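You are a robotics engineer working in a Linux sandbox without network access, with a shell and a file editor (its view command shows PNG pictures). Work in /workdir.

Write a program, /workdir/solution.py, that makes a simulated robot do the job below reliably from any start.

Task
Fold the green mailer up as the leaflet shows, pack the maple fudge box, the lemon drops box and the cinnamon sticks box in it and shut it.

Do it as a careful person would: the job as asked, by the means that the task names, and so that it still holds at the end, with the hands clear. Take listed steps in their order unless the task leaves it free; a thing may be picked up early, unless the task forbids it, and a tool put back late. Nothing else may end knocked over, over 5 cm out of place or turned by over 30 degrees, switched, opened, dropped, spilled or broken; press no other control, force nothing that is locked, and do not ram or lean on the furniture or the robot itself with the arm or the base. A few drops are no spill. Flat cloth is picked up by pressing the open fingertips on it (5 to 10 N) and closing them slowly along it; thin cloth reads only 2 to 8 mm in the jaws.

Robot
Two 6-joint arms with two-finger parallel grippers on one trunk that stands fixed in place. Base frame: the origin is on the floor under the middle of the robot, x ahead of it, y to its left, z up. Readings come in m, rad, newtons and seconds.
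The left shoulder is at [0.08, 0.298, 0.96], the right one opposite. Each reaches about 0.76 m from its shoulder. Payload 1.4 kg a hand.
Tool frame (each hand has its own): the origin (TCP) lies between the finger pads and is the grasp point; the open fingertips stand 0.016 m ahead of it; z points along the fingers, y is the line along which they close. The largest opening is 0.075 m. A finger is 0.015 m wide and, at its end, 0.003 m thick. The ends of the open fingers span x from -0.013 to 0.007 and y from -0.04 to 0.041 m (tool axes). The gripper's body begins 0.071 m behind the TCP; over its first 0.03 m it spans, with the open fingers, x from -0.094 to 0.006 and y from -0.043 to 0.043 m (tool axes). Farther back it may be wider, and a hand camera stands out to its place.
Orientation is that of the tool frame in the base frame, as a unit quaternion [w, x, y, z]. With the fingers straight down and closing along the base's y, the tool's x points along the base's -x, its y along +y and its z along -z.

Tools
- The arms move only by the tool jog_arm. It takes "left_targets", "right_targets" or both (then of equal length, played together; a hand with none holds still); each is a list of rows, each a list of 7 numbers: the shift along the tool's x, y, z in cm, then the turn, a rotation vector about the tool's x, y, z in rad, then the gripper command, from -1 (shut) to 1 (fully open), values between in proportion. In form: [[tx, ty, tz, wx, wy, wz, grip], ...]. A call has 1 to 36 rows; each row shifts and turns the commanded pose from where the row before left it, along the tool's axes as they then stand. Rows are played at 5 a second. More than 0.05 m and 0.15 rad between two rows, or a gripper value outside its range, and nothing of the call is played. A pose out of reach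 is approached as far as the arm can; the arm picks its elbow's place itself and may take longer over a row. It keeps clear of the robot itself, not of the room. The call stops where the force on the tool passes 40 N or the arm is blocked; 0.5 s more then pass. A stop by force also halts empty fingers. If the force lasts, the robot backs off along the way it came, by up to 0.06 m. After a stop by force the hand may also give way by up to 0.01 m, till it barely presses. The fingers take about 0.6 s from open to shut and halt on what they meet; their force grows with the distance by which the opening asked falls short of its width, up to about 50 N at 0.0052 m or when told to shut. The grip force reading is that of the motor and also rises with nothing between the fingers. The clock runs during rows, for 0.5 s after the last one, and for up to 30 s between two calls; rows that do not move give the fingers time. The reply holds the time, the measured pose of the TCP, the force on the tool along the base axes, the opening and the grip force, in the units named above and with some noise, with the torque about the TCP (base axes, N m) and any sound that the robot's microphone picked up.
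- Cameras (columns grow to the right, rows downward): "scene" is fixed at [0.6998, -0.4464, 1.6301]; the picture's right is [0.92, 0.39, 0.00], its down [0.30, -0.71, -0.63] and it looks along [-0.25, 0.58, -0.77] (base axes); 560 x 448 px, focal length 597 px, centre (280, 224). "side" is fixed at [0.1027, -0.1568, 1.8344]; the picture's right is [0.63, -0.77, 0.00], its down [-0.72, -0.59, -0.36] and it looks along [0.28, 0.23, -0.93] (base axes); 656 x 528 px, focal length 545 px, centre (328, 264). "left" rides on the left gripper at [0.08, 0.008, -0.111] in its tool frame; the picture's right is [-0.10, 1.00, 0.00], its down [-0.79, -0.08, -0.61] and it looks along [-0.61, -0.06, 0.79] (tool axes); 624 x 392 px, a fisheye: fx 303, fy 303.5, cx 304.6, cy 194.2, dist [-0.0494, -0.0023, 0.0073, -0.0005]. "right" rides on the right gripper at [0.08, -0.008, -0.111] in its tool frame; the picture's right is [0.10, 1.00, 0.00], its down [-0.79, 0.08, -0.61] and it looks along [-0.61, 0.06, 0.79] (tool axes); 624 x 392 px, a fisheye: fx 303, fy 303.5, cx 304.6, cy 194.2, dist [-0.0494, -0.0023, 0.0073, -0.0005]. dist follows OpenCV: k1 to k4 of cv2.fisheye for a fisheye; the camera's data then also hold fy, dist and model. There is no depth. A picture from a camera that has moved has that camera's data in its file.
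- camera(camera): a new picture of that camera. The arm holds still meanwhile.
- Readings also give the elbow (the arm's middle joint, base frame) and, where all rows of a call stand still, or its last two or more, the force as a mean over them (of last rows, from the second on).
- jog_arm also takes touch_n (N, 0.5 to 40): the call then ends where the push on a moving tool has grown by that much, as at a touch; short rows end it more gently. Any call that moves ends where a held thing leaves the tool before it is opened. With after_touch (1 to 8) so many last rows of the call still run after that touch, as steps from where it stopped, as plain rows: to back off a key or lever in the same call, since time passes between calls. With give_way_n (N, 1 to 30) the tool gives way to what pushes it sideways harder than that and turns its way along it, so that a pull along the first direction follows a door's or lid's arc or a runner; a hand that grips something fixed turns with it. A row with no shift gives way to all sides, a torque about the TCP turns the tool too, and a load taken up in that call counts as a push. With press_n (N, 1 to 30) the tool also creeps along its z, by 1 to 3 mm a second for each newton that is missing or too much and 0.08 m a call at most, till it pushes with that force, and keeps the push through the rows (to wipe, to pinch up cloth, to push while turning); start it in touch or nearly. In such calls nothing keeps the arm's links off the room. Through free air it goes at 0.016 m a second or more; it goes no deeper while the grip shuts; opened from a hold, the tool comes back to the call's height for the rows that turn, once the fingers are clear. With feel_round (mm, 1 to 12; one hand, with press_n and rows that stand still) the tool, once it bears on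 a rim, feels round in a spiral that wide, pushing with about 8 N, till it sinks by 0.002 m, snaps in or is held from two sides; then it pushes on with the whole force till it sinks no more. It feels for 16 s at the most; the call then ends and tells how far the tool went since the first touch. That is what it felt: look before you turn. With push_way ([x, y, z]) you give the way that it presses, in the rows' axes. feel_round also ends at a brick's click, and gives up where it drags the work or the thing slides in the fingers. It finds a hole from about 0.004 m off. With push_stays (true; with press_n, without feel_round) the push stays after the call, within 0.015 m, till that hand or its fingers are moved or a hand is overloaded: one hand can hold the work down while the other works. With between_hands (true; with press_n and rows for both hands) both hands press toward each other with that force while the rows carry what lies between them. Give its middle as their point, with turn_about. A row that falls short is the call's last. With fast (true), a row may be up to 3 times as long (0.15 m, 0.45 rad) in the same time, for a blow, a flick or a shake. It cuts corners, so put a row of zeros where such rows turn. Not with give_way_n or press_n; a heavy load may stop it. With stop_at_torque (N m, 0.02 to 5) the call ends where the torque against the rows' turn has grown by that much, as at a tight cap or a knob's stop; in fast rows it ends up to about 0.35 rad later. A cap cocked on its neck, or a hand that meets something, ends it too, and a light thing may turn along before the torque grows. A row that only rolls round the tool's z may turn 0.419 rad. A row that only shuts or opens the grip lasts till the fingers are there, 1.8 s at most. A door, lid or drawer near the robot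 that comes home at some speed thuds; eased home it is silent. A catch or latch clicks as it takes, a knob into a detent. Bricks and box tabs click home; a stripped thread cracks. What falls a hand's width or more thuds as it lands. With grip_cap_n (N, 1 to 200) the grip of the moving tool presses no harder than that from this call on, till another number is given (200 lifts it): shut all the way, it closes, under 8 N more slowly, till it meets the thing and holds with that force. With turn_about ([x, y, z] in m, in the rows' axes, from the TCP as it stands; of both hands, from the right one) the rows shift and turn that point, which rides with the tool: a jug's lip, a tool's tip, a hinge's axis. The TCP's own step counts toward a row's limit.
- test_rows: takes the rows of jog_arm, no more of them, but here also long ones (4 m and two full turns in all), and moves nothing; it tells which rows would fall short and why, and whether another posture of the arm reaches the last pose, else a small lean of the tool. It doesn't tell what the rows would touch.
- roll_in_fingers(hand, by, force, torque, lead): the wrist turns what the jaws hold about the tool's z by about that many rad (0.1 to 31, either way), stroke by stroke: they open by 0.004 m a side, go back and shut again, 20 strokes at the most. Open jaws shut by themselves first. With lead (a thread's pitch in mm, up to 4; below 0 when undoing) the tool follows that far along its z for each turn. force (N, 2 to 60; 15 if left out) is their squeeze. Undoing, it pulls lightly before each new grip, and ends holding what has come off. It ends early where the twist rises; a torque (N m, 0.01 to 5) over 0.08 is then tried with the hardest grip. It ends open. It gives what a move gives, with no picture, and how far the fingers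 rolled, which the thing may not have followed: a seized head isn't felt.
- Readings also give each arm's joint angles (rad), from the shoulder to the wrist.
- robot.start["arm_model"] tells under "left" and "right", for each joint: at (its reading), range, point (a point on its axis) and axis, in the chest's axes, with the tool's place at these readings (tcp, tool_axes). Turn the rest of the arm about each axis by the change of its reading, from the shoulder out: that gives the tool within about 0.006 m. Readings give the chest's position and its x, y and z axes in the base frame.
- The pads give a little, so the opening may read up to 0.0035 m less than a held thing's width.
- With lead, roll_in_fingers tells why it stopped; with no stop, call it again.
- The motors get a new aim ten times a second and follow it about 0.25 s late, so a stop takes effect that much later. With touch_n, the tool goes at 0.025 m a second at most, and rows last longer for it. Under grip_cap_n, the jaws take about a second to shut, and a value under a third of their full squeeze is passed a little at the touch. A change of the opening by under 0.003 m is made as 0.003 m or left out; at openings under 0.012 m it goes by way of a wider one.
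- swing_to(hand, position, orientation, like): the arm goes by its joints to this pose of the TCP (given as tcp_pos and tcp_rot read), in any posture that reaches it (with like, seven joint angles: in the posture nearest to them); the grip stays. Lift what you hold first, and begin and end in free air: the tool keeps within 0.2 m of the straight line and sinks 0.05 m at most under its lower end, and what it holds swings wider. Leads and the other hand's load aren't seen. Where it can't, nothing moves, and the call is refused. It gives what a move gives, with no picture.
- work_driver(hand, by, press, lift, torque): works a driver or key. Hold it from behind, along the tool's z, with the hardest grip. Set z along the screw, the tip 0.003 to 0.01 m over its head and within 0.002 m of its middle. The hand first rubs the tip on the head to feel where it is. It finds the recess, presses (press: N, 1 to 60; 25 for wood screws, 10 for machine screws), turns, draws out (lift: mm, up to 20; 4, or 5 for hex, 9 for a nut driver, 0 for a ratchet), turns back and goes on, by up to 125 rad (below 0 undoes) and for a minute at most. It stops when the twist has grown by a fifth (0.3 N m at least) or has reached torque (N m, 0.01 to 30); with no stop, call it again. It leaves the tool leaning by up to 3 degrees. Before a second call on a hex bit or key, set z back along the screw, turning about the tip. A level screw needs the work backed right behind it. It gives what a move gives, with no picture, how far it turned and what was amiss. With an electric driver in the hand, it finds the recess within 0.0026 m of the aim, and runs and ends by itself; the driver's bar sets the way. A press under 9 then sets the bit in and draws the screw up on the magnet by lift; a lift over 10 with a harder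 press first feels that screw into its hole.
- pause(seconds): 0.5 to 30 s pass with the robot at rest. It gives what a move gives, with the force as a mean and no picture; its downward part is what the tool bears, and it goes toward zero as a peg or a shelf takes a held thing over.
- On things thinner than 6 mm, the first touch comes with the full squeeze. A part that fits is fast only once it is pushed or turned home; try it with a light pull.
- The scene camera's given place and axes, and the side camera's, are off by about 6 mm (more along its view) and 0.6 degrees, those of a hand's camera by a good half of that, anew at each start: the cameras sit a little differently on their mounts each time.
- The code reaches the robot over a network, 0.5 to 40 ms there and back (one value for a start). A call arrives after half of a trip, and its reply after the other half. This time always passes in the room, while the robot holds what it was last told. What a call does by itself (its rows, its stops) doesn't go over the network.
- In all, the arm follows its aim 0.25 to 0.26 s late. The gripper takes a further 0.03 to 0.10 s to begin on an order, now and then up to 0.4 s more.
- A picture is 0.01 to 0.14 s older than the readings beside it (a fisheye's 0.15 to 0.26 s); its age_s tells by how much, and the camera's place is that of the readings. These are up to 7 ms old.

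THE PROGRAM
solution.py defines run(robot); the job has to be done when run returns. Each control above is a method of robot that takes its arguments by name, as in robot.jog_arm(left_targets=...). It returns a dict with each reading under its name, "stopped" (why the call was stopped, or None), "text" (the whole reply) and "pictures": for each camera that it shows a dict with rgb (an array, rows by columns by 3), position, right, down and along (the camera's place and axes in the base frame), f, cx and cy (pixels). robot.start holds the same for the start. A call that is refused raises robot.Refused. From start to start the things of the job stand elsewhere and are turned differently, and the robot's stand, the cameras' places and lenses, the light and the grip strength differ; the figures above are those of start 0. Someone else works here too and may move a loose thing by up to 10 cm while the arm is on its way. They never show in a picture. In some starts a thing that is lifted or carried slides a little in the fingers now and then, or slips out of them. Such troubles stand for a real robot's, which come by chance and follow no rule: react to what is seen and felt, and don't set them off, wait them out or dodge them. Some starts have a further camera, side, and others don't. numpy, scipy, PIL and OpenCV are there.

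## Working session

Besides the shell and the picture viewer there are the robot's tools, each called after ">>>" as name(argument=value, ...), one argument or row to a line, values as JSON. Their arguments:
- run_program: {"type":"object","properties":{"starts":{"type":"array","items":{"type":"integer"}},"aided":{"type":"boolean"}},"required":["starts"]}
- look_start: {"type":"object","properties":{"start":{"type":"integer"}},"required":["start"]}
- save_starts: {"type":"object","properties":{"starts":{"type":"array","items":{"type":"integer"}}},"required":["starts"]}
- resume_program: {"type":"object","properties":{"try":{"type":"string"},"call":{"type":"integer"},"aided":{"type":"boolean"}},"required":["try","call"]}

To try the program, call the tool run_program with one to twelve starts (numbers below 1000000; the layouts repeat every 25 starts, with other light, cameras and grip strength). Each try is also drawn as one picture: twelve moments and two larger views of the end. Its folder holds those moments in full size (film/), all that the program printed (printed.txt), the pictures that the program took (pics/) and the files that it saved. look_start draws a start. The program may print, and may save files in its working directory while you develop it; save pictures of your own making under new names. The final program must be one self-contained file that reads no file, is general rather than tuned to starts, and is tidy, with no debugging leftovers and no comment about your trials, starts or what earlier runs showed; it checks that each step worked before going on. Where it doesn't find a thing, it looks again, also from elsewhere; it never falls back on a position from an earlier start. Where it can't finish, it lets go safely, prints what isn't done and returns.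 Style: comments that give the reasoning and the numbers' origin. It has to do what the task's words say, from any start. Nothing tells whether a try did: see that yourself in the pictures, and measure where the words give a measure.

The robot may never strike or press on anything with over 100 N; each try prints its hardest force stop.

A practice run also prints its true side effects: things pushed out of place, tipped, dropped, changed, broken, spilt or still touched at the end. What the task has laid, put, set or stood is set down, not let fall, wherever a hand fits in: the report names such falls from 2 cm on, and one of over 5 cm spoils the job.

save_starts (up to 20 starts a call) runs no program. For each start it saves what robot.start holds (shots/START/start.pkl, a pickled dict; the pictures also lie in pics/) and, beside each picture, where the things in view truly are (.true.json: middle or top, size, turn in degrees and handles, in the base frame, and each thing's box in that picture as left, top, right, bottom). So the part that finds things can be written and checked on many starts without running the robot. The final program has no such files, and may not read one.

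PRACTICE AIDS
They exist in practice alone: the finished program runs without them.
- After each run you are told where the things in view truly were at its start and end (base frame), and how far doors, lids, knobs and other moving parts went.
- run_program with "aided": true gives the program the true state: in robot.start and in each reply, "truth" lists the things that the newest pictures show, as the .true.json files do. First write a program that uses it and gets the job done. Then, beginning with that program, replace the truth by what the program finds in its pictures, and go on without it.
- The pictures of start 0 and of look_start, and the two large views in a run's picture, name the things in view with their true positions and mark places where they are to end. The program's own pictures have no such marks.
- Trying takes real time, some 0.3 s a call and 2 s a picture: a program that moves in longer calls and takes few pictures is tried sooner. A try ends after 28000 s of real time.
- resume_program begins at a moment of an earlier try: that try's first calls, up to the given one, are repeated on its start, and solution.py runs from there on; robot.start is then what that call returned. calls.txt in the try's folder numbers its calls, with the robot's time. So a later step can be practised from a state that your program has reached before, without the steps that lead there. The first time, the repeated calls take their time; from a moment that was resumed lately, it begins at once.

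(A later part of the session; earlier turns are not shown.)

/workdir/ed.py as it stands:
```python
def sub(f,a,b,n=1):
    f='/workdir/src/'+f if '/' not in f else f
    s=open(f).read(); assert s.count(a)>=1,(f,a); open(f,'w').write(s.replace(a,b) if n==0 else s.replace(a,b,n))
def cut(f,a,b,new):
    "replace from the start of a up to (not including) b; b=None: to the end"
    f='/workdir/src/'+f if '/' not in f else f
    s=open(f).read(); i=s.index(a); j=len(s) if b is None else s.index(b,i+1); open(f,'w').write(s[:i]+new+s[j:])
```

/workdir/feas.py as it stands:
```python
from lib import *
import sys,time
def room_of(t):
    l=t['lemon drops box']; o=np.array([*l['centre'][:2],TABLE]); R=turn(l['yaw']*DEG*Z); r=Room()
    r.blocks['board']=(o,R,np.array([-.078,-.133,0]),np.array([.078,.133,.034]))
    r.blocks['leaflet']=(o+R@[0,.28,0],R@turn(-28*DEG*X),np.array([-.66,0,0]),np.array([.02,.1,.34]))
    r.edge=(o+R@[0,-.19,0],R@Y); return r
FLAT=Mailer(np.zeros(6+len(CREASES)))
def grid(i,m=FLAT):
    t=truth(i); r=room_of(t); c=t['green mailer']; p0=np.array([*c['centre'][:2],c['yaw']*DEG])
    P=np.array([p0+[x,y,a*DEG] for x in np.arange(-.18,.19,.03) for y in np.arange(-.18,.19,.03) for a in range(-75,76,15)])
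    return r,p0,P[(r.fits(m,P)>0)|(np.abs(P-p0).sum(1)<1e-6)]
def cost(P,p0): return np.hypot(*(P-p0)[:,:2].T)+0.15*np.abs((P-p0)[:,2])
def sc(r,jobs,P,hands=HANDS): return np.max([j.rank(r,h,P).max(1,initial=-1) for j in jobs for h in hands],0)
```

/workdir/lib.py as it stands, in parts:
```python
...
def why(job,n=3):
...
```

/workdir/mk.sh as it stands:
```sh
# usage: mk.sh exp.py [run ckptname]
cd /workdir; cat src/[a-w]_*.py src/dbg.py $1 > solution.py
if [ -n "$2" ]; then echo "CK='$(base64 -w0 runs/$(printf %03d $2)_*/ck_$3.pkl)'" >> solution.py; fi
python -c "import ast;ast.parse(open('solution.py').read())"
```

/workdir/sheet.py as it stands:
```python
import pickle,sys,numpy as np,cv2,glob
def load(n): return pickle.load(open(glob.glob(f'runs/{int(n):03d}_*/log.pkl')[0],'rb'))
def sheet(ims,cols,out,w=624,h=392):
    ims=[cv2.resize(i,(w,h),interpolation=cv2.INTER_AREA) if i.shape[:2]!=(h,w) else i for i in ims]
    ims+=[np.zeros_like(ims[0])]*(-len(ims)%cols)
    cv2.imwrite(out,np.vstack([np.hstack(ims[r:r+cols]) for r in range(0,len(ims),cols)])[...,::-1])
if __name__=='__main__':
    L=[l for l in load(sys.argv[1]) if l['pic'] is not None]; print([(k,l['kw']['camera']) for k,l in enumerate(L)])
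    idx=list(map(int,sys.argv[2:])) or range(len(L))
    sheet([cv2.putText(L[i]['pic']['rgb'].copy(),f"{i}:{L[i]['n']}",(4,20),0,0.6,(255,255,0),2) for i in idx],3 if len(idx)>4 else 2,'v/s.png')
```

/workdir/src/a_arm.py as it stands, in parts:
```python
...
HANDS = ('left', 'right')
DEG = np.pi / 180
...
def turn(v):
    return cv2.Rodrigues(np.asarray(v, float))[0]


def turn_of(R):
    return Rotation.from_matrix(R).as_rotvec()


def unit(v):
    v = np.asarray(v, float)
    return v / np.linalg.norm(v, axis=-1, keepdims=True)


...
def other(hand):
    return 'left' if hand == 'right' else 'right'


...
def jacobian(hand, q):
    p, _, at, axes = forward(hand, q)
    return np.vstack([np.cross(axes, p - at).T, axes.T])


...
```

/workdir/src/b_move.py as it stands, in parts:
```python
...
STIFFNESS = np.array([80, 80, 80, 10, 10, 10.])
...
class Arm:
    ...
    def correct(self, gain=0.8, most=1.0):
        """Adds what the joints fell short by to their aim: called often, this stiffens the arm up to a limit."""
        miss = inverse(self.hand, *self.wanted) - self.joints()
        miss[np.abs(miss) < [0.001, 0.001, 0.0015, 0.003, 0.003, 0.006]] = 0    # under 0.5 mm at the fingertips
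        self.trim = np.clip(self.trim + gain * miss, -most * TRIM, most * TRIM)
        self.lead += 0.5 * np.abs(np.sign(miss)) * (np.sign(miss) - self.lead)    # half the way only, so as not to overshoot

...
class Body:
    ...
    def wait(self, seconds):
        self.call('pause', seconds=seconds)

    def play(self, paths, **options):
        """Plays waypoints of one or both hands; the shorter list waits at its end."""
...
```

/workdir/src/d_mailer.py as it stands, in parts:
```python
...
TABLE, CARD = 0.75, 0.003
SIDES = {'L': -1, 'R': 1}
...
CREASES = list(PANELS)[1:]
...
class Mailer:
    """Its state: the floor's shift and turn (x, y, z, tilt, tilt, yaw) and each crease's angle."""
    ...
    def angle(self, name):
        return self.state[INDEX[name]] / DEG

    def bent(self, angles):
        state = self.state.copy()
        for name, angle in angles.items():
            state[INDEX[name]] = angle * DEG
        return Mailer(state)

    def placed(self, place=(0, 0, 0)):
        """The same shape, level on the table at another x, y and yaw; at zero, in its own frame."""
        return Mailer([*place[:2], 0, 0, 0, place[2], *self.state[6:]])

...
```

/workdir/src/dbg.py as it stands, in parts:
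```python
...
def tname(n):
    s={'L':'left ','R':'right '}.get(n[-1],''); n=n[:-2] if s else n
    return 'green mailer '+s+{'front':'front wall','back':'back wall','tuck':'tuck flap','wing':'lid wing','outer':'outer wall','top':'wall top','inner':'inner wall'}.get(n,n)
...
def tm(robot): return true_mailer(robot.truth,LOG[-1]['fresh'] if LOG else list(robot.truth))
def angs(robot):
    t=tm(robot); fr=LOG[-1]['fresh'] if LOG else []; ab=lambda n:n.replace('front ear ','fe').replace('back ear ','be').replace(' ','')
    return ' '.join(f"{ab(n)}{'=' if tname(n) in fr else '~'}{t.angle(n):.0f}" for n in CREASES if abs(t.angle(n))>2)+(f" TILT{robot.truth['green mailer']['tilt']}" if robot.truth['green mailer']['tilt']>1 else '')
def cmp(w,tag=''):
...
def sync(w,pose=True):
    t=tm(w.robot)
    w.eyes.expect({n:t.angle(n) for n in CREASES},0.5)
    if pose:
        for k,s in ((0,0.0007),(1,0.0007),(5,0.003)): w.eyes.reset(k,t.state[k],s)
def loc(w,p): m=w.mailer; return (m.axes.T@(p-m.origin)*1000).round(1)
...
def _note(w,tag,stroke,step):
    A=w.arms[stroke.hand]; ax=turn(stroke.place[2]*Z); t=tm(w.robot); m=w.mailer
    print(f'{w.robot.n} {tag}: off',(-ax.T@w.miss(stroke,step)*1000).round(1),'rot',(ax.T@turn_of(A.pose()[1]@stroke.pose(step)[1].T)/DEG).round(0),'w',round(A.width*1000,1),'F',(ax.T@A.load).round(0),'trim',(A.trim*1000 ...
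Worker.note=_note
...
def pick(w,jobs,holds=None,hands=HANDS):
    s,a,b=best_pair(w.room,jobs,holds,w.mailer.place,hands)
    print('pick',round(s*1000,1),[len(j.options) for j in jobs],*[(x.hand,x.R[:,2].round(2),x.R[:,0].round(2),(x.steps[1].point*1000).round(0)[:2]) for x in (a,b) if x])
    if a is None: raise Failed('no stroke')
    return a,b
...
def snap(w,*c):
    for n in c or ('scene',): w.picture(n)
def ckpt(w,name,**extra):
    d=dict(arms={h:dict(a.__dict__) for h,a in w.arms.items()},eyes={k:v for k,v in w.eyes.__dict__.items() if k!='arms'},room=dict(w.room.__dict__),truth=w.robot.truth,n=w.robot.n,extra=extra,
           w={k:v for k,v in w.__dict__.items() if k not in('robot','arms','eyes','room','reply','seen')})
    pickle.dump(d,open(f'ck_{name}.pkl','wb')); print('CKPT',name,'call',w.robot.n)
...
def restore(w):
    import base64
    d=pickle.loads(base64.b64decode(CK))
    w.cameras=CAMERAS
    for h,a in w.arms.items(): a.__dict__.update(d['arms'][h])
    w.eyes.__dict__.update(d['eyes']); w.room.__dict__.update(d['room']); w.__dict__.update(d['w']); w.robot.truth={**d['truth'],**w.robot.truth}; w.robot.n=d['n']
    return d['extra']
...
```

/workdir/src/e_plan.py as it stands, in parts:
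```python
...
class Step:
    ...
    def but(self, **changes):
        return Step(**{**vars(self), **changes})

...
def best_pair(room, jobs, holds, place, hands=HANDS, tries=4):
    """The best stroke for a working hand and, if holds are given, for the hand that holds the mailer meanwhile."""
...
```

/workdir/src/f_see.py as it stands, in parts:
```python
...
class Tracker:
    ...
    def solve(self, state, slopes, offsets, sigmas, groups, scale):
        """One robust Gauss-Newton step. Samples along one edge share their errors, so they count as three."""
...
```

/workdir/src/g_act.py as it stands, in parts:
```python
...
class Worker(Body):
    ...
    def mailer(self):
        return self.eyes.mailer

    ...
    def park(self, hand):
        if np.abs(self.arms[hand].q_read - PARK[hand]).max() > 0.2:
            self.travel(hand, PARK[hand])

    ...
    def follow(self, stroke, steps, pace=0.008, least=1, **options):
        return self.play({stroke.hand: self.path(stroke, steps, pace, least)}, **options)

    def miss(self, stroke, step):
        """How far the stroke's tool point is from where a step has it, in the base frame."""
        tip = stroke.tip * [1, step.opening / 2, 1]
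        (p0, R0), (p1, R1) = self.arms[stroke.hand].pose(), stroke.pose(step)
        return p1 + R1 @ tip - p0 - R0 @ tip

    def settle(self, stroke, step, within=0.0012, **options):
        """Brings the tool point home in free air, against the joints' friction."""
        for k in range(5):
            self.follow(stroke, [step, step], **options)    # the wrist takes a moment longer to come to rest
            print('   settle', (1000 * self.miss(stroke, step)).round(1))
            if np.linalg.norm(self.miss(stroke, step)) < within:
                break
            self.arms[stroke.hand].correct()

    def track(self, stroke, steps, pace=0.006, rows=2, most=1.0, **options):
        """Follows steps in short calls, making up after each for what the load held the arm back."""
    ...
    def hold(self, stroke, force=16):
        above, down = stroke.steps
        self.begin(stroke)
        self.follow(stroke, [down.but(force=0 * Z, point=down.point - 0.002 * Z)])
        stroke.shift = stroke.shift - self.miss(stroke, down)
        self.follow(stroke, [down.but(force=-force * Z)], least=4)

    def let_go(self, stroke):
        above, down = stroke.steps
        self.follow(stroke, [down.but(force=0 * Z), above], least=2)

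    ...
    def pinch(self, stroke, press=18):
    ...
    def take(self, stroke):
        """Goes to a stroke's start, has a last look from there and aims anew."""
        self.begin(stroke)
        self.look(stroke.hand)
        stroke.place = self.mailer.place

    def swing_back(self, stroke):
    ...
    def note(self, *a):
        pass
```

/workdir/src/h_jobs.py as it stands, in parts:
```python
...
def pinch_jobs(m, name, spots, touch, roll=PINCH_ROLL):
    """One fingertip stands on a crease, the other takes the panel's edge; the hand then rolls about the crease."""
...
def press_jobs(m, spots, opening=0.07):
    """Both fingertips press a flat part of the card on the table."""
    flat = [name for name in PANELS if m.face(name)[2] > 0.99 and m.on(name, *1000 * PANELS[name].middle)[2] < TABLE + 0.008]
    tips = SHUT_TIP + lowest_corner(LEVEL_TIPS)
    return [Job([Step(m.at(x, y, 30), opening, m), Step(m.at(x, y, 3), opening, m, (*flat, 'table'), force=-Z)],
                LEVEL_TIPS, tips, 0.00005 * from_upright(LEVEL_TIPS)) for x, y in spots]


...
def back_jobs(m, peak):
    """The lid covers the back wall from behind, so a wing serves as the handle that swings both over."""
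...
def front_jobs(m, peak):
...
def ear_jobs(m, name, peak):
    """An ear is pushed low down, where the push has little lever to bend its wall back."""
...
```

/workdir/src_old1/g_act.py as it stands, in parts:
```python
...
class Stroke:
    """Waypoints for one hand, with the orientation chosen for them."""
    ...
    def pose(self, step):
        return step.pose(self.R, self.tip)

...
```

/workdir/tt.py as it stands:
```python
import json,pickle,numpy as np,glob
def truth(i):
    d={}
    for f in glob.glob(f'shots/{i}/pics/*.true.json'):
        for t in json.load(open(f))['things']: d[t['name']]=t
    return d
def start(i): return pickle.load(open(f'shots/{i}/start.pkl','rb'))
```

```bash
cd /workdir; cat > src/e19.py <<'EOF'
BT=('back ear L','back ear R','wing L','wing R','outer L','outer R','table','back')
def main(w):
    ex=restore(w); self=w
    job=pinch_jobs(Mailer(np.zeros(6+len(CREASES))),'front',[(-45,-57)],('front','floor','table'))[0]
    stroke=Stroke(job,'left',0,0.01,None); stroke.hand,stroke.R,stroke.tip,stroke.shift,_=ex['S']; stroke.place=w.mailer.place
    above, flat, *rolled, away = stroke.steps
    arm=self.arms[stroke.hand]
    hinge = unit(turn_of(rolled[-1].swing))
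    def at(a,opening=CARD,force=8,torque=0,**k): return flat.but(point=flat.point+0.002*Y,opening=opening,shut=True,swing=turn(a*DEG*hinge),force=-force*Z,torque=torque*hinge,**k)
    stroke.shift=-self.miss(stroke,at(0)); w.note('start',stroke,at(0))
    for a in (15,30,45,55,62):
        self.follow(stroke,[at(a)],least=2,grip_cap_n=9); w.note(f'roll{a}',stroke,at(a))
    snap(w); w.wait(4); w.note('peak',stroke,at(62))
    self.follow(stroke,[at(a) for a in (45,30,15,2)]); w.note('up',stroke,at(2))
    self.follow(stroke,[at(2,force=0)],least=5,grip_cap_n=30); w.note('firm',stroke,at(2))
    sync(w); stroke.place=w.mailer.place; stroke.shift=-self.miss(stroke,at(2))+0.002*Z
    path=[]
    for place in np.linspace(stroke.place,[0.341,0.186,-89*DEG],14):
        stroke.place=place; path+=self.path(stroke,[at(2,force=0)],1)[-1:]
    self.play({stroke.hand:path+path[-1:]}); w.note('carried',stroke,at(2)); print(tm(w.robot).place,stroke.place,stroke.shift)
    sync(w); stroke.place=w.mailer.place; stroke.shift=0*Z
    o=at(2,0.03,0).but(shut=False); stroke.shift=-self.miss(stroke,at(2))-0.012*w.mailer.axes[:,1]*-1
    self.follow(stroke,[o],least=3,grip_cap_n=200); self.follow(stroke,[o.but(back=0.085)],0.02); w.note('off',stroke,o); sync(w); snap(w); ckpt(w,'front')
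    m=w.mailer.placed()
    S,_=pick(w,pinch_jobs(m,'back',[(-108,55),(108,55)],BT))
    w.pinch(S); sync(w); snap(w); ckpt(w,'pinched'); m=w.mailer.placed()
    S,H=pick(w,back_jobs(m,146),press_jobs(m,[(-200,0),(200,0),(-140,0),(140,0)]))
    w.park(H.hand); w.park(S.hand); w.hold(H); w.swing_back(S); sync(w); w.let_go(H); ckpt(w,'back'); snap(w,'scene','side')
EOF
python - <<'EOF'
from ed import *
sub('g_act.py',"within=0.0012","within=0.002")
sub('g_act.py',"self.arms[stroke.hand].correct()","self.arms[stroke.hand].correct(0.6)")
EOF
sh mk.sh src/e19.py 31 ratchet
```

```text
(no output)
```

>>> resume_program(
  try="031_start8",
  call=66,
  aided=true,
)

```text
start 8: the program ran to its end; ended at 219 s after 64 calls; force stops 0; side effects: none; picture: runs/032_start8/film.png
truly, at the start (base frame, m): green mailer middle [0.401, 0.186, 0.751], turned -44.0 degrees; maple fudge box middle [0.581, -0.098, 0.774], turned -45.0 degrees; green mailer inside top [0.404, 0.189, 0.753], turned -44.0 degrees; lemon drops box middle [0.643, -0.035, 0.774], turned -45.0 degrees; cinnamon sticks box middle [0.706, 0.027, 0.774], turned -45.0 degrees; green mailer left outer wall middle [0.308, 0.275, 0.751], turned to -0.0 degrees (shut 90.0, open 0.0); green mailer left front ear middle [0.255, 0.2, 0.751], turned to -0.0 degrees (shut 90.0, open 0.0); green mailer left wall top middle [0.279, 0.302, 0.751], turned to 0.0 degrees (shut 90.0, open 0.0); green mailer left inner wall middle [0.252, 0.328, 0.751], turned to 0.0 degrees (shut 90.0, open 0.0); green mailer left back ear middle [0.38, 0.331, 0.751], turned to 0.0 degrees (shut 90.0, open 0.0); green mailer front wall middle [0.338, 0.12, 0.751], turned to 0.0 degrees (shut 90.0, open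 0.0); green mailer back wall middle [0.465, 0.253, 0.751], turned to -0.0 degrees (shut 90.0, open 0.0); green mailer right front ear middle [0.422, 0.041, 0.751], turned to -0.0 degrees (shut 90.0, open 0.0); green mailer left lid wing middle [0.448, 0.393, 0.751], turned to 0.0 degrees (shut 90.0, open 0.0); green mailer right outer wall middle [0.495, 0.097, 0.751], turned to -0.0 degrees (shut 90.0, open 0.0); green mailer lid middle [0.527, 0.318, 0.751], turned to -0.0 degrees (shut 90.0, open 0.0)
truly, at the end (base frame, m): green mailer middle [0.358, 0.183, 0.751], turned -89.0 degrees; maple fudge box middle [0.581, -0.098, 0.774], turned -45.0 degrees; green mailer inside top [0.362, 0.184, 0.753], turned -89.0 degrees; lemon drops box middle [0.643, -0.035, 0.774], turned -45.0 degrees; cinnamon sticks box middle [0.706, 0.027, 0.774], turned -45.0 degrees; green mailer left inner wall middle [0.355, 0.39, 0.752], turned to 0.4 degrees (shut 90.0, open 0.0); green mailer left wall top middle [0.355, 0.351, 0.752], turned to -0.3 degrees (shut 90.0, open 0.0); green mailer right lid wing middle [0.449, 0.077, 0.872], turned to -4.1 degrees (shut 90.0, open 0.0); green mailer left outer wall middle [0.356, 0.312, 0.752], turned to 0.0 degrees (shut 90.0, open 0.0); green mailer left back ear middle [0.42, 0.3, 0.785], turned to -1.1 degrees (shut 90.0, open 0.0); green mailer left front ear middle [0.29, 0.298, 0.784], turned to -0.4 degrees (shut 90.0, open 0.0); green mailer right back ear middle [0.424, 0.069, 0.785], turned to -1.1 degrees (shut 90.0, open 0.0); green mailer right wall top middle [0.361, 0.016, 0.752], turned to 0.4 degrees (shut 90.0, open 0.0); green mailer left lid wing middle [0.444, 0.293, 0.873], turned to 0.6 degrees (shut 90.0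, open 0.0); green mailer right inner wall middle [0.361, -0.023, 0.752], turned to 0.0 degrees (shut 90.0, open 0.0); green mailer right outer wall middle [0.36, 0.055, 0.752], turned to 0.1 degrees (shut 90.0, open 0.0)
truly, parts that move: green mailer left outer wall turns from 90 (shut) to 0 (open) degrees: -0 at the start, -8.9 to 2.3 on the way, 0 at the end; green mailer left front ear turns from 90 (shut) to 0 (open) degrees: -0 at the start, -0.4 to -0 on the way, -0.4 at the end; green mailer left wall top turns from 90 (shut) to 0 (open) degrees: 0 at the start, -0.4 to 2.5 on the way, -0.3 at the end; green mailer left inner wall turns from 90 (shut) to 0 (open) degrees: 0 at the start, -0.2 to 3.9 on the way, 0.4 at the end; green mailer left back ear turns from 90 (shut) to 0 (open) degrees: 0 at the start, -7.5 to 0.8 on the way, -1.1 at the end; green mailer front wall turns from 90 (shut) to 0 (open) degrees: 0 at the start, 0 to 126.6 on the way, 73.1 at the end; green mailer back wall turns from 90 (shut) to 0 (open) degrees: -0 at the start, -0.2 to 76.1 on the way, 76.1 at the end; green mailer right front ear turns from 90 (shut) to 0 (open) degrees: -0 at the start, -0.3 to -0 on the way, -0.3 at the end
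 front~86 moved [0 0 1] 
67 roll15: off [2.2 1.6 -1.3] rot [1 0 0] w 3.0 F [-3 -4 8] trim [ 1 -1  4  6 -2 -4] front=99 moved [0 0 0] 
68 roll30: off [3.5 5 0.6] rot [3 1 0] w 3.5 F [-4 -7 12] trim [ 1 -1  4  6 -2 -4] front=110 moved [1 4 0] 
69 roll45: off [3 4.5 5.8] rot [2 1 -1] w 7.8 F [-2 -7 14] trim [ 1 -1  4  6 -2 -4] front=120 back=3 TILT3 moved [2 4 0] 
70 roll55: off [2.8 4.3 9.5] rot [3 1 -1] w 10.8 F [-3 -5 20] trim [ 1 -1  4  6 -2 -4] front=126 back=4 TILT4 moved [2 4 0] 
71 roll62: off [2.8 3.7 18.7] rot [1 1 -2] w 17.3 F [0 -3 18] trim [ 1 -1  4  6 -2 -4] front=125 back=7 TILT7 moved [2 6 1] 
73 peak: off [2.7 3.8 16] rot [1 1 -2] w 17.0 F [1 -3 17] trim [ 1 -1  4  6 -2 -4] front=127 back=6 TILT6 moved [2 6 1] 
74 up: off [1.6 2 1.3] rot [0 0 -1] w 2.7 F [3 2 8] trim [ 1 -1  4  6 -2 -4] front=89 moved [0 4 1] 
75 firm: off [3.2 2.8 2.2] rot [1 0 0] w 2.4 F [-3 0 -2] trim [ 1 -1  4  6 -2 -4] front=89 moved [0 4 1] 
76 carried: off [-0.4 3.3 5.1] rot [0 0 0] w 2.4 F [3 5 -3] trim [ 1 -1  4  6 -2 -4] front=88 TILT2 moved [-41 -30 -45] 
[0.346 0.187 -1.54] [0.341 0.186 -1.553] [0.001109 -0.002325 0.004232]
78 off: off [-1.5 15.2 91.9] rot [1 0 0] w 30.5 F [1 0 -3] trim [ 1 -1  4  6 -2 -4] front=74 moved [0 6 -1] 
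CKPT front call 79
pick 8.8 [6, 6] ('left', array([0.14, -0.04, -0.99]), array([-0.99, -0.01, -0.14]), array([108, 55]))
   settle [0.2 1.7 -0.8]
84 touch: off [2.9 0.9 1.6] rot [0 0 0] w 74.8 F [1 2 4] trim [0 0 0 0 0 0] front=74 moved [0 0 0] 
86 shut: off [2.3 4.7 -0.9] rot [0 0 0] w 64.0 F [-2 -3 22] trim [0 0 0 0 0 0] front=73 moved [1 3 1] 
88 rolled: off [2.8 2.9 -1.7] rot [0 0 0] w 62.9 F [1 1 14] trim [0 0 0 0 0 0] front=73 back=49 moved [1 3 1] 
90 away: off [5.1 8 1.2] rot [0 0 0] w 75.1 F [3 4 -4] trim [0 0 0 0 0 0] front=73 back=19 TILT19 moved [-1 8 0] 
CKPT pinched call 91
pick 9.4 [12, 14, 12, 14] ('right', array([-1, 0, 0]), array([0, -1, 0]), array([121, 177])) ('left', array([0.62, 0.17, -0.77]), array([0.74, 0.2, 0.64]), array([-200, 0]))
   settle [2.7 0.4 1.7]
   settle [-1.8 -0.1 0.5]
101 grip: off [-1 1.6 0] rot [0 0 0] w 2.2 F [4 -10 2] trim [-1  2 -7  0  0  0] front~73 back=16 wingR=35 moved [0 -3 0] 
125 peak: off [-3.9 -1.9 8.7] rot [3 2 2] w 2.2 F [5 -6 11] trim [  -9   50    7   75 -150   -2] front~73 back~140 lid=-10 beL=-7 beR=-7 wingR=-20 moved [5 -2 0] 
127 away: off [0 3.2 -0.4] rot [-1 0 -1] w 69.4 F [-2 4 -5] trim [-1  2 -7  0  0  0] front~73 back~78 lid~-7 wingR=-4 moved [5 -2 0] 
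CKPT back call 128
```

```bash
cd /workdir; python - <<'EOF'
from lib import *
L=[l for l in load(32) if l['pic'] is not None]; print([(l['n'],l['kw']['camera']) for l in L])
ims=[cv2.resize(L[0]['pic']['rgb'][60:270,150:430],None,fx=3,fy=3,interpolation=cv2.INTER_CUBIC)]+[cv2.resize(L[i]['pic']['rgb'][60:360,100:500],(840,630)) for i in (3,-2)]+[L[-1]['pic']['rgb']]
sheet(ims,2,'v/s.png',700,525)
EOF
```

```text
[(72, 'scene'), (79, 'scene'), (82, 'left'), (91, 'scene'), (98, 'right'), (129, 'scene'), (130, 'side')]
```

View /workdir/v/s.png

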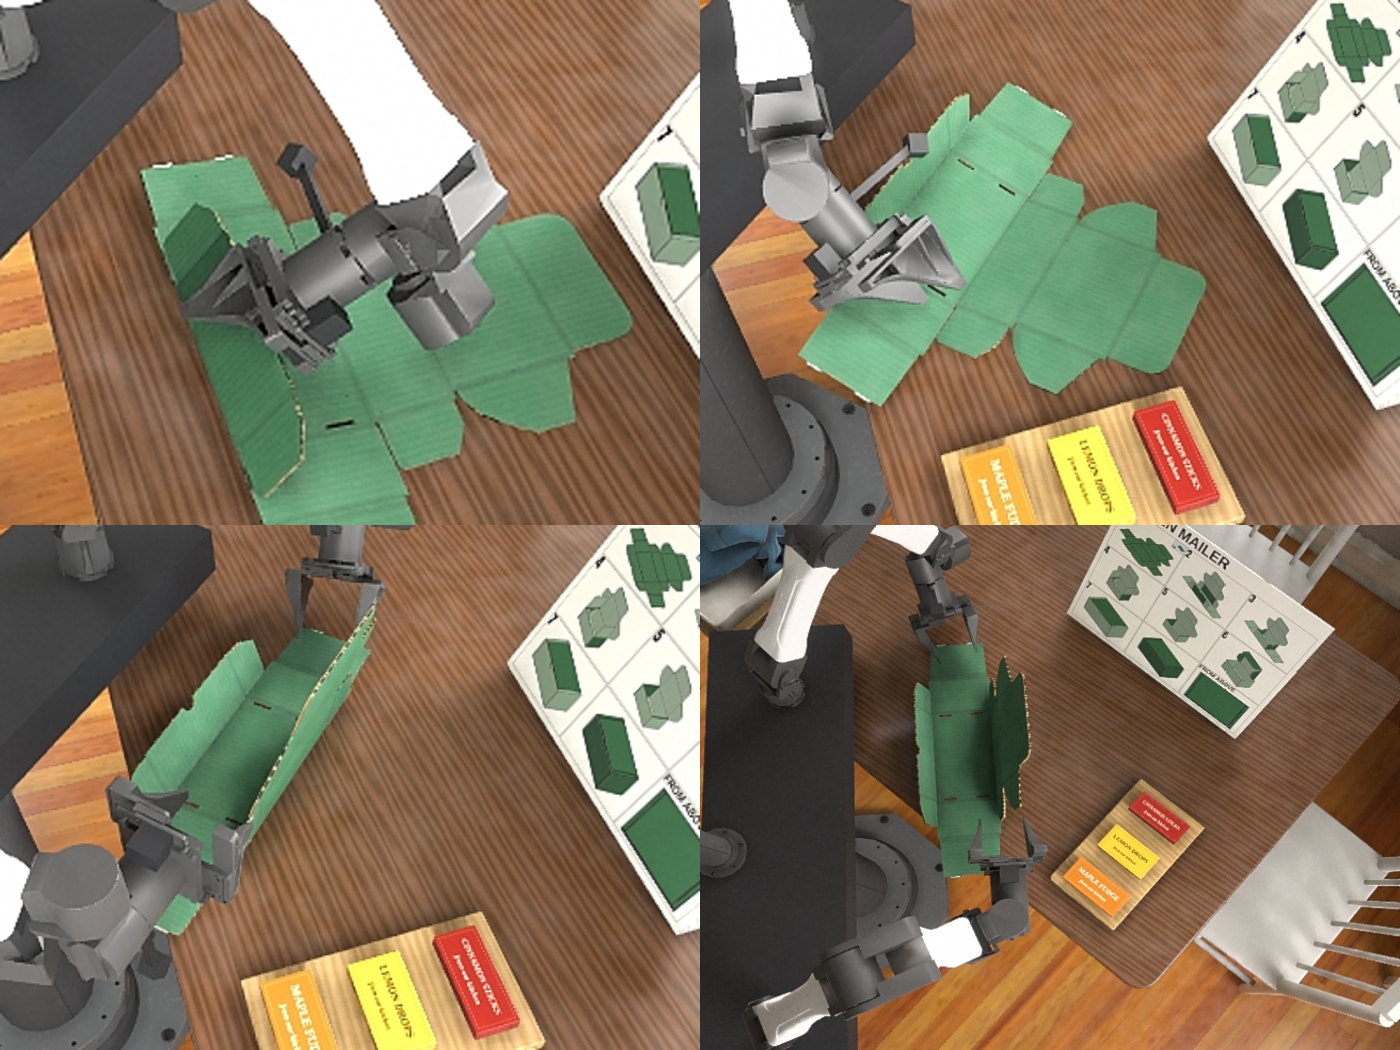

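```bash
cd /workdir
cat > t1.py <<'EOF'
from feas import *
m=FLAT.bent({'front':73,'back':77,'lid':-7}); t0=time.time()
r,p0,P=grid(8,m); P=np.array([0.358,0.183,-89*DEG])
for n in ('back ear R','front ear R','back ear L','front ear L'):
    J=ear_jobs(m,n,140); s=-SIDES[n[-1]]; holds=press_jobs(m,[(s*200,0),(s*140,0)])
    sc_,S,H=best_pair(r,J,holds,P); print(n,[len(j.options) for j in J],round(sc_*1000,1),*[(x.hand,x.R[:,2].round(2),x.R[:,0].round(2)) for x in(S,H) if x],round(time.time()-t0))
    if S is None: why(J[0])
    m=m.bent({n:82})
EOF
python t1.py
```

```text
back ear R [135, 132] 8.1 ('right', array([-0.33, 0.69, -0.64]), array([-0.82, -0.55, -0.17])) ('left', array([0, 0, -1]), array([0.26, -0.97, 0])) 4
front ear R [509, 477] 7.8 ('right', array([-0.75, 0.17, -0.64]), array([0.49, -0.52, -0.7])) ('left', array([0, 0, -1]), array([0.26, -0.97, 0])) 10
back ear L [133, 138] 7.1 ('left', array([0.7, 0.51, -0.5]), array([0.6, -0.8, 0.04])) ('right', array([-0.5, 0, -0.87]), array([0.87, 0, -0.5])) 13
front ear L [514, 488] 7.9 ('left', array([0.75, 0.17, -0.64]), array([-0.47, -0.55, -0.69])) ('right', array([-0.5, 0, -0.87]), array([0.87, 0, -0.5])) 18
```

```bash
cd /workdir; cat > src/e20.py <<'EOF'
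def main(w):
    restore(w); sync(w)
    for side in 'RL':
        H=None
        for wall in ('back','front'):
            n=f'{wall} ear {side}'; m=w.mailer.placed(); s=-SIDES[side]
            S,H2=pick(w,ear_jobs(m,n,140),press_jobs(m,[(s*200,0),(s*140,0)]),[H and other(H.hand)] if H else HANDS)
            if H is None:
                H=H2; w.park(S.hand); w.hold(H)
            w.take(S)
            for i,st in enumerate(S.steps[1:-1]):
                w.track(S,[st],0.008); w.note(f'{n} {i}',S,st)
            w.track(S,[st]); w.note('again',S,st); snap(w)
            w.wait(3); w.arms[S.hand].trim=np.zeros(6)
            w.follow(S,[S.steps[-3],S.steps[-4],S.steps[-1]]); w.note('out',S,S.steps[-1]); sync(w)
        w.let_go(H); ckpt(w,'ears'+side)
    snap(w,'scene','side')
EOF
sh mk.sh src/e20.py 32 back
```

```text
(no output)
```

>>> resume_program(
  try="032_start8",
  call=128,
  aided=true,
)

```text
start 8: the program ran to its end; ended at 370 s after 99 calls; force stops 0; side effects: none; picture: runs/033_start8/film.png
truly, at the start (base frame, m): green mailer middle [0.401, 0.186, 0.751], turned -44.0 degrees; maple fudge box middle [0.581, -0.098, 0.774], turned -45.0 degrees; green mailer inside top [0.404, 0.189, 0.753], turned -44.0 degrees; lemon drops box middle [0.643, -0.035, 0.774], turned -45.0 degrees; cinnamon sticks box middle [0.706, 0.027, 0.774], turned -45.0 degrees; green mailer left outer wall middle [0.308, 0.275, 0.751], turned to -0.0 degrees (shut 90.0, open 0.0); green mailer left front ear middle [0.255, 0.2, 0.751], turned to -0.0 degrees (shut 90.0, open 0.0); green mailer left wall top middle [0.279, 0.302, 0.751], turned to 0.0 degrees (shut 90.0, open 0.0); green mailer left inner wall middle [0.252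, 0.328, 0.751], turned to 0.0 degrees (shut 90.0, open 0.0); green mailer left back ear middle [0.38, 0.331, 0.751], turned to 0.0 degrees (shut 90.0, open 0.0); green mailer front wall middle [0.338, 0.12, 0.751], turned to 0.0 degrees (shut 90.0, open 0.0); green mailer back wall middle [0.465, 0.253, 0.751], turned to -0.0 degrees (shut 90.0, open 0.0); green mailer right front ear middle [0.422, 0.041, 0.751], turned to -0.0 degrees (shut 90.0, open 0.0); green mailer left lid wing middle [0.448, 0.393, 0.751], turned to 0.0 degrees (shut 90.0, open 0.0); green mailer right outer wall middle [0.495, 0.097, 0.751], turned to -0.0 degrees (shut 90.0, open 0.0); green mailer lid middle [0.527, 0.318, 0.751], turned to -0.0 degrees (shut 90.0, open 0.0)
truly, at the end (base frame, m): green mailer middle [0.357, 0.184, 0.752], turned -89.0 degrees; maple fudge box middle [0.581, -0.098, 0.774], turned -45.0 degrees; green mailer inside top [0.361, 0.184, 0.753], turned -89.0 degrees; lemon drops box middle [0.643, -0.035, 0.774], turned -45.0 degrees; cinnamon sticks box middle [0.706, 0.027, 0.774], turned -45.0 degrees; green mailer right wall top middle [0.36, 0.016, 0.752], turned to 0.6 degrees (shut 90.0, open 0.0); green mailer right outer wall middle [0.359, 0.055, 0.751], turned to -0.0 degrees (shut 90.0, open 0.0); green mailer left outer wall middle [0.354, 0.313, 0.752], turned to 0.0 degrees (shut 90.0, open 0.0); green mailer left wall top middle [0.354, 0.352, 0.752], turned to 0.5 degrees (shut 90.0, open 0.0); green mailer right inner wall middle [0.361, -0.022, 0.752], turned to 0.0 degrees (shut 90.0, open 0.0); green mailer right back ear middle [0.415, 0.086, 0.793], turned to 69.5 degrees (shut 90.0, open 0.0); green mailer right front ear middle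 [0.299, 0.087, 0.793], turned to 76.8 degrees (shut 90.0, open 0.0); green mailer left back ear middle [0.431, 0.301, 0.779], turned to -1.5 degrees (shut 90.0, open 0.0); green mailer left front ear middle [0.275, 0.297, 0.777], turned to -1.4 degrees (shut 90.0, open 0.0); green mailer left inner wall middle [0.353, 0.39, 0.752], turned to -0.5 degrees (shut 90.0, open 0.0); green mailer left lid wing middle [0.488, 0.295, 0.851], turned to 0.6 degrees (shut 90.0, open 0.0)
truly, parts that move: green mailer left outer wall turns from 90 (shut) to 0 (open) degrees: -0 at the start, -8.9 to 2.3 on the way, 0 at the end; green mailer left front ear turns from 90 (shut) to 0 (open) degrees: -0 at the start, -11 to -0 on the way, -1.4 at the end; green mailer left wall top turns from 90 (shut) to 0 (open) degrees: 0 at the start, -0.4 to 2.5 on the way, 0.5 at the end; green mailer left inner wall turns from 90 (shut) to 0 (open) degrees: 0 at the start, -0.6 to 3.9 on the way, -0.5 at the end; green mailer left back ear turns from 90 (shut) to 0 (open) degrees: 0 at the start, -9.6 to 0.8 on the way, -1.5 at the end; green mailer front wall turns from 90 (shut) to 0 (open) degrees: 0 at the start, 0 to 126.6 on the way, 49.1 at the end; green mailer back wall turns from 90 (shut) to 0 (open) degrees: -0 at the start, -0 to 78.2 on the way, 55.4 at the end; green mailer right front ear turns from 90 (shut) to 0 (open) degrees: -0 at the start, -0.3 to 134.3 on the way, 76.8 at the end
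w 0.0 F [-4 2 -3] trim [ 5 -9 13 -8  7 -5] front~66 back~55 lid~-7 feR=77 beR=70 wingR~-4 moved [-1 0 0] 
193 back ear L 4: off [-1.9 -1.8 -2.4] rot [0 1 0] w 0.0 F [-4 3 -3] trim [ 2 -6  7 -6 -2  0] front~66 back=55 lid~-7 feR=77 beR=70 wingR~-4 moved [-1 0 0] 
195 back ear L 5: off [1.2 -0.4 0.8] rot [0 0 0] w 0.0 F [-3 3 -3] trim [  3  -4   8 -16  -2   4] front~66 back=55 lid~-7 feR=77 beR=70 wingR~-4 moved [-1 0 0] 
197 back ear L 6: off [1.4 1.2 2] rot [1 0 0] w 0.0 F [-1 0 2] trim [  1   0   8 -13   7   9] front~66 back=55 lid~-7 feR=77 beR=70 wingR~-4 moved [-1 0 0] 
198 again: off [-0.4 0.7 -0.8] rot [0 0 1] w 0.0 F [2 -3 3] trim [ 1  3  4 -5  5  4] front=66 back=55 lid~-7 feR=77 beR=70 wingR~-4 moved [-1 0 0] 
201 out: off [-1.1 2.8 0.5] rot [0 0 0] w 0.0 F [4 -2 1] trim [0 0 0 0 0 0] front~66 back~55 lid~-7 feR=77 beR=70 wingR~-4 moved [-1 0 0] 
pick 8.2 [854, 880] ('left', array([0.85, -0.16, -0.5]), array([-0.46, -0.69, -0.56]), array([-127, -81])) ('right', array([-0.64, 0, -0.77]), array([0.77, 0, -0.64]), array([140, 0]))
207 front ear L 0: off [3.2 7.4 4.2] rot [1 -1 2] w 0.0 F [-2 2 4] trim [ 2 10 13 -3 20  5] front=50 back~55 lid~-7 feL=-11 feR=77 beR=70 wingR~-4 moved [-1 -1 0] 
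209 front ear L 1: off [0.2 -7.5 2.1] rot [-2 0 0] w 0.0 F [-2 4 -2] trim [ -2   2  15 -22  27   5] front=26 back~55 lid~-7 feL=-7 feR=77 beR=70 wingR=-4 moved [-1 -2 1] 
212 front ear L 2: off [-1.6 -0.3 -1.4] rot [0 1 0] w 0.0 F [2 -4 2] trim [-1  7  6 -1 -4  1] front=49 back~55 lid~-7 feR=77 beR=70 wingR~-4 moved [-1 -2 1] 
214 front ear L 3: off [3 -3.3 1.5] rot [-1 -1 0] w 0.0 F [0 -3 0] trim [  3   0   6 -13  -4   1] front=49 back~55 lid~-7 feR=77 beR=70 wingR~-4 moved [-1 -2 1] 
216 front ear L 4: off [0.2 1.5 -2.2] rot [1 0 0] w 0.0 F [-4 5 -4] trim [ 4 -1  6 -9  0  5] front=49 back~55 lid~-7 feR=77 beR=70 wingR~-4 moved [-1 -2 1] 
218 front ear L 5: off [-0.9 0.3 -0.5] rot [0 0 0] w 0.0 F [-4 4 -2] trim [-1 -3  3 -9  0 10] front=49 back~55 lid~-7 feR=77 beR=70 wingR~-4 moved [-1 -2 1] 
220 front ear L 6: off [-0.5 1 -0.7] rot [0 0 0] w 0.0 F [-4 5 -2] trim [  1  -8  13 -18  -2  10] front=49 back=55 lid~-7 feR=77 beR=70 wingR~-4 moved [-1 -2 1] 
221 again: off [-0.2 1.5 -1.3] rot [0 0 0] w 0.0 F [-5 4 -2] trim [  1 -10  14 -16  -2   6] front=49 back=55 lid~-7 feR=77 beR=70 wingR~-4 moved [-1 -2 1] 
224 out: off [-0.7 1.4 -1] rot [1 1 0] w 0.0 F [5 -5 2] trim [0 0 0 0 0 0] front~49 back~55 lid~-7 feR=77 beR=70 wingR~-4 moved [-1 -2 1] 
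CKPT earsL call 225
```

```bash
cd /workdir; head -27 runs/033_start8/printed.txt | sed 's/rot.*\] F/F/; s/ w 0.0//; s/trim \[[^]]*\]//; s/lid~-7//; s/wingR.-4//' | cut -c1-150; python - <<'EOF'
from lib import *
L=[l for l in load(33) if l['pic'] is not None]; print([(l['n'],l['kw']['camera']) for l in L])
ims=[cv2.resize(L[i]['pic']['rgb'][30:330,60:460],(800,600),interpolation=cv2.INTER_CUBIC) for i in (1,3)]+[L[i]['pic']['rgb'] for i in (0,2)]
sheet(ims,2,'v/s.png',700,500)
EOF
```

```text
pick 8.1 [133, 128] ('right', array([-0.33, 0.69, -0.64]), array([-0.82, -0.55, -0.17]), array([127, 77])) ('left', array([0, 0, -1]), array([0.26, -0
138 back ear R 0: off [-2.3 -2 1.2] rot [0 1 0] F [2 -6 3]  front~73 back=78 lid~-6  moved [0 1 0] 
140 back ear R 1: off [1.1 -2.9 -4.1] rot [-1 0 0] F [-2 6 -4]  front~73 back~78  beR=8  moved [0 1 0] 
142 back ear R 2: off [-0.1 4 -0.5] rot [1 0 0] F [0 6 -4]  front~73 back~83 lid~-6 beR=26  moved [0 1 0] 
144 back ear R 3: off [0 -0.7 0.1] rot [0 0 0] F [-1 5 -5]  front~73 back~83 lid~-6 beR=53  moved [0 1 0] 
146 back ear R 4: off [0.6 -0.7 0.4] rot [0 0 0] F [-1 4 -4]  front~73 back~81  beR=74  moved [0 1 0] 
148 back ear R 5: off [-0.8 -0.7 2.7] rot [0 1 -1] F [5 -2 3]  front~73 back=76  beR=98  moved [0 1 0] 
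150 back ear R 6: off [1.5 -1.4 -2.1] rot [0 0 0] F [6 -3 3]  front~73 back=71 lid~-6 beR=123  moved [0 1 0] 
151 again: off [4.1 1.5 -1.9] rot [0 0 -2] F [4 -1 -1]  front~73 back=71 lid~-6 beR=123  moved [0 1 0] 
154 out: off [-3.3 -2.5 0.3] rot [0 0 2] F [-3 3 -5]  front~73 back~71 lid~-6 beR=70  moved [0 1 0] 
pick 7.7 [584, 547] ('right', array([-0.75, 0.17, -0.64]), array([0.49, -0.52, -0.7]), array([127, -79])) ('left', array([0, 0, -1]), array([0.26, -0.
160 front ear R 0: off [10.2 0 -1.4] rot [-1 -1 -1] F [14 -4 10]  front=73 back~71 lid~-6 feR=4 beR=70  moved [0 0 0] 
161 front ear R 1: off [4.4 3.5 -5.8] rot [0 -1 -1] F [1 4 -2]  front=72 back~71 lid~-6 beR=70  moved [0 0 0] 
163 front ear R 2: off [-1.2 0.9 0.1] rot [0 0 0] F [5 -4 3]  front=73 back~71 lid~-6 feR=31 beR=70  moved [0 0 0] 
165 front ear R 3: off [-3.6 -2.5 1.5] rot [0 1 1] F [5 -5 2]  front=72 back~71 lid~-6 feR=60 beR=70  moved [0 0 0] 
167 front ear R 4: off [1.5 -2.2 -0.5] rot [-1 0 0] F [5 -4 3]  front=72 back~71 lid~-6 feR=83 beR=70  moved [0 0 0] 
169 front ear R 5: off [1.7 0.4 -0.5] rot [0 -1 0] F [6 -2 2]  front=70 back~71 lid~-6 feR=110 beR=70  moved [0 0 0] 
171 front ear R 6: off [-4.8 4.3 5.5] rot [2 1 0] F [6 -2 3]  front=66 back=71 lid~-6 feR=134 beR=70  moved [0 0 0] 
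172 again: off [-5.5 4.9 5.5] rot [2 1 0] F [5 -3 3]  front=66 back=71 lid~-6 feR=134 beR=70  moved [0 0 0] 
175 out: off [4.2 -0.4 -3.7] rot [-1 -1 -1] F [-2 1 -5]  front~66 back~71  feR=77 beR=70  moved [0 0 0] 
CKPT earsR call 176
pick 5.9 [190, 162] ('left', array([0.79, 0.35, -0.5]), array([0.51, -0.83, 0.22]), array([-127, 80])) ('right', array([-0.64, 0, -0.77]), array([0.77
186 back ear L 0: off [6.1 -4.3 0.8] rot [-2 -1 0] F [-2 -1 4]  front~66 back=41 lid~-8 beL=-6 feR=77 beR=70  moved [-1 0 0] 
187 back ear L 1: off [-0.7 -0.8 -4.2] rot [0 0 1] F [1 -1 -2]  front~66 back~45  beL=-5 feR=77 beR=70  moved [-1 0 0] 
189 back ear L 2: off [1.2 3.2 0.6] rot [1 0 0] F [-3 4 -4]  front~66 back~55  feR=77 beR=70  moved [-1 0 0] 
191 back ear L 3: off [0.4 -0.4 -0.3] rot [0 0 0] F [-4 2 -3]  front~66 back~55  feR=77 beR=70  moved [-1 0 0] 
193 back ear L 4: off [-1.9 -1.8 -2.4] rot [0 1 0] F [-4 3 -3]  front~66 back=55  feR=77 beR=70  moved [-1 0 0] 
[(135, 'right'), (152, 'scene'), (157, 'right'), (173, 'scene'), (183, 'left'), (199, 'scene'), (204, 'left'), (222, 'scene'), (226, 'scene'), (227, 'side')]
```

View /workdir/v/s.png

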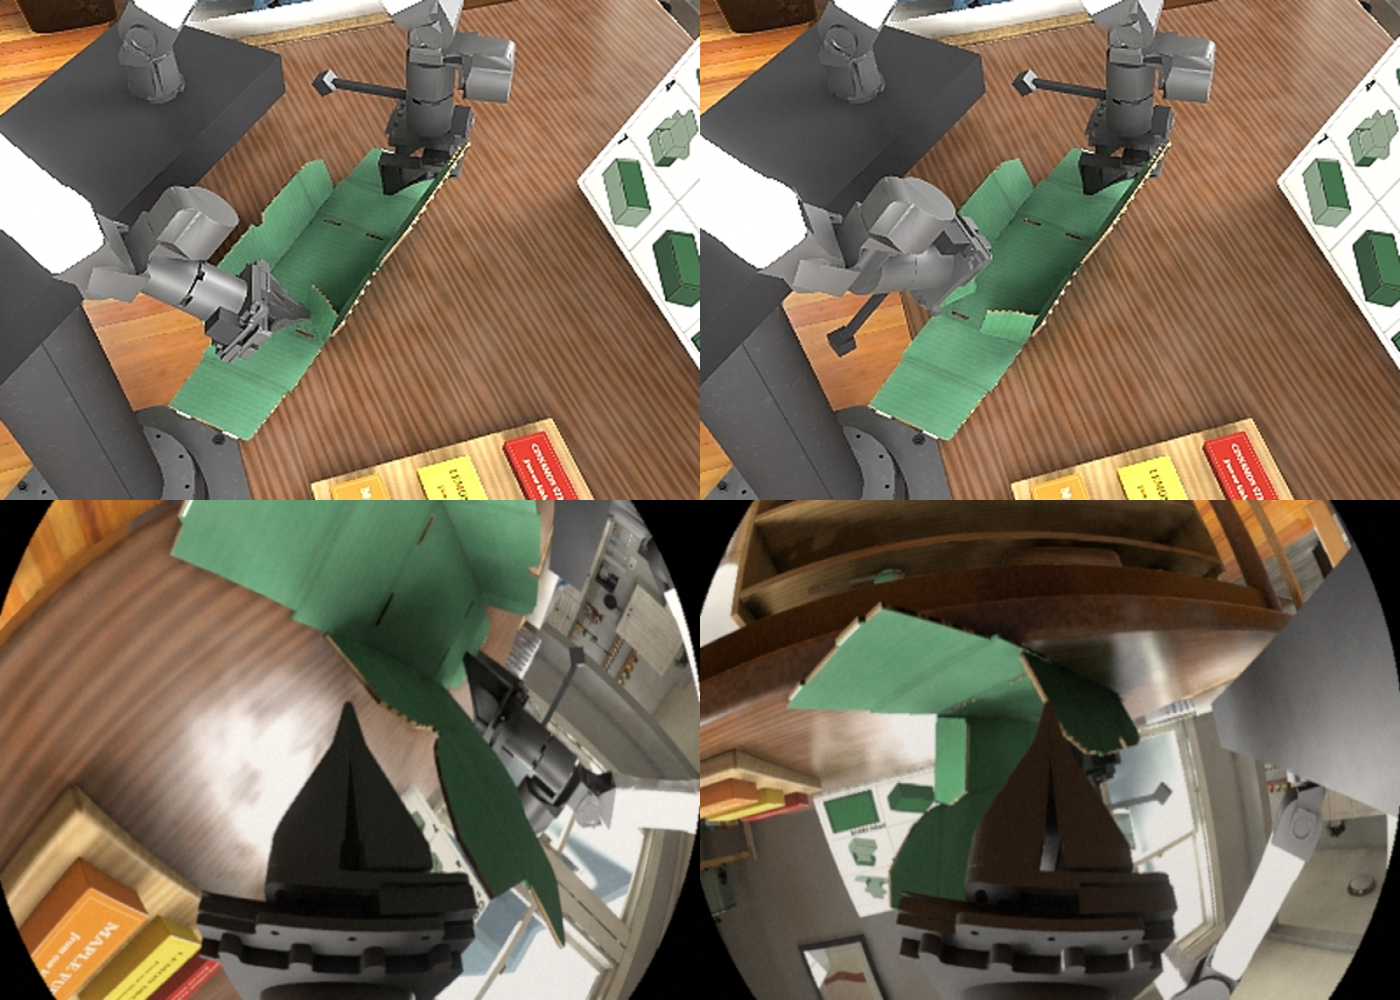

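```bash
cd /workdir
cat > src/e21.py <<'EOF'
def main(w):
    restore(w); sync(w); m=w.mailer.placed()
    S,H=pick(w,front_jobs(m,162),press_jobs(m,[(-200,0),(200,0),(-140,0),(140,0)]))
    w.park(H.hand); w.park(S.hand); w.hold(H); w.take(S); w.settle(S,S.steps[1],0.002); w.note('at',S,S.steps[1])
    for i,s in enumerate(S.steps[2:-3]):
        w.track(S,[s],most=1.5); w.note(f's{i}',S,s)
    for i in range(3): w.track(S,[s],most=1.5); w.note(f's{i}',S,s)
    snap(w)
    w.wait(4); w.arms[S.hand].trim=np.zeros(6)
    for s in S.steps[-3:]: w.follow(S,[s]); w.note('b',S,s)
    sync(w); w.let_go(H); ckpt(w,'front')
EOF
python - <<'EOF'
from ed import *
sub('dbg.py',"'rot',(ax.T@turn_of(A.pose()[1]@stroke.pose(step)[1].T)/DEG).round(0),'w',round(A.width*1000,1),'F',(ax.T@A.load).round(0),'trim',(A.trim*1000).round(0).astype(int),","*(['rot',ro.round(0)] if np.abs(ro:=ax.T@turn_of(A.pose()[1]@stroke.pose(step)[1].T)/DEG).max()>2.5 else []),*(['w',round(A.width*1000,1)] if A.width>0.0005 else []),'F',(ax.T@A.load).round(0),*(['Ft',ft.round(0)] if np.abs(ft:=ax.T@np.linalg.solve(jacobian(stroke.hand,A.q_read).T,A.trim*STIFFNESS)[:3]).max()>2.5 else []),")
sub('dbg.py',"'moved',np.r_[loc(w,t.origin)[:2],(t.yaw-m.yaw)/DEG].round(0),","*(['moved',mv.round(0)] if np.abs(mv:=np.r_[loc(w,t.origin)[:2],(t.yaw-m.yaw)/DEG]).max()>1.5 else []),")
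sub('dbg.py',"off',(-ax.T@w.miss(stroke,step)*1000).round(1)","off',(-ax.T@w.miss(stroke,step)*1000).round(0)")
sub('dbg.py',"""    return ' '.join(f"{ab(n)}{'=' if tname(n) in fr else '~'}{t.angle(n):.0f}" for n in CREASES if abs(t.angle(n))>2)""","""    ch=[n for n in CREASES if abs(t.angle(n)-PREV.get(n,0))>1.5]; PREV.update({n:t.angle(n) for n in ch})
    return ' '.join(f"{ab(n)}{'=' if tname(n) in fr else '~'}{t.angle(n):.0f}" for n in ch)""")
sub('dbg.py',"LOG=[]","LOG=[]; PREV={}")
sub('g_act.py',"            print('   settle', (1000 * self.miss(stroke, step)).round(1))\n","")
EOF
sh mk.sh src/e21.py 32 front
```

```text
(no output)
```

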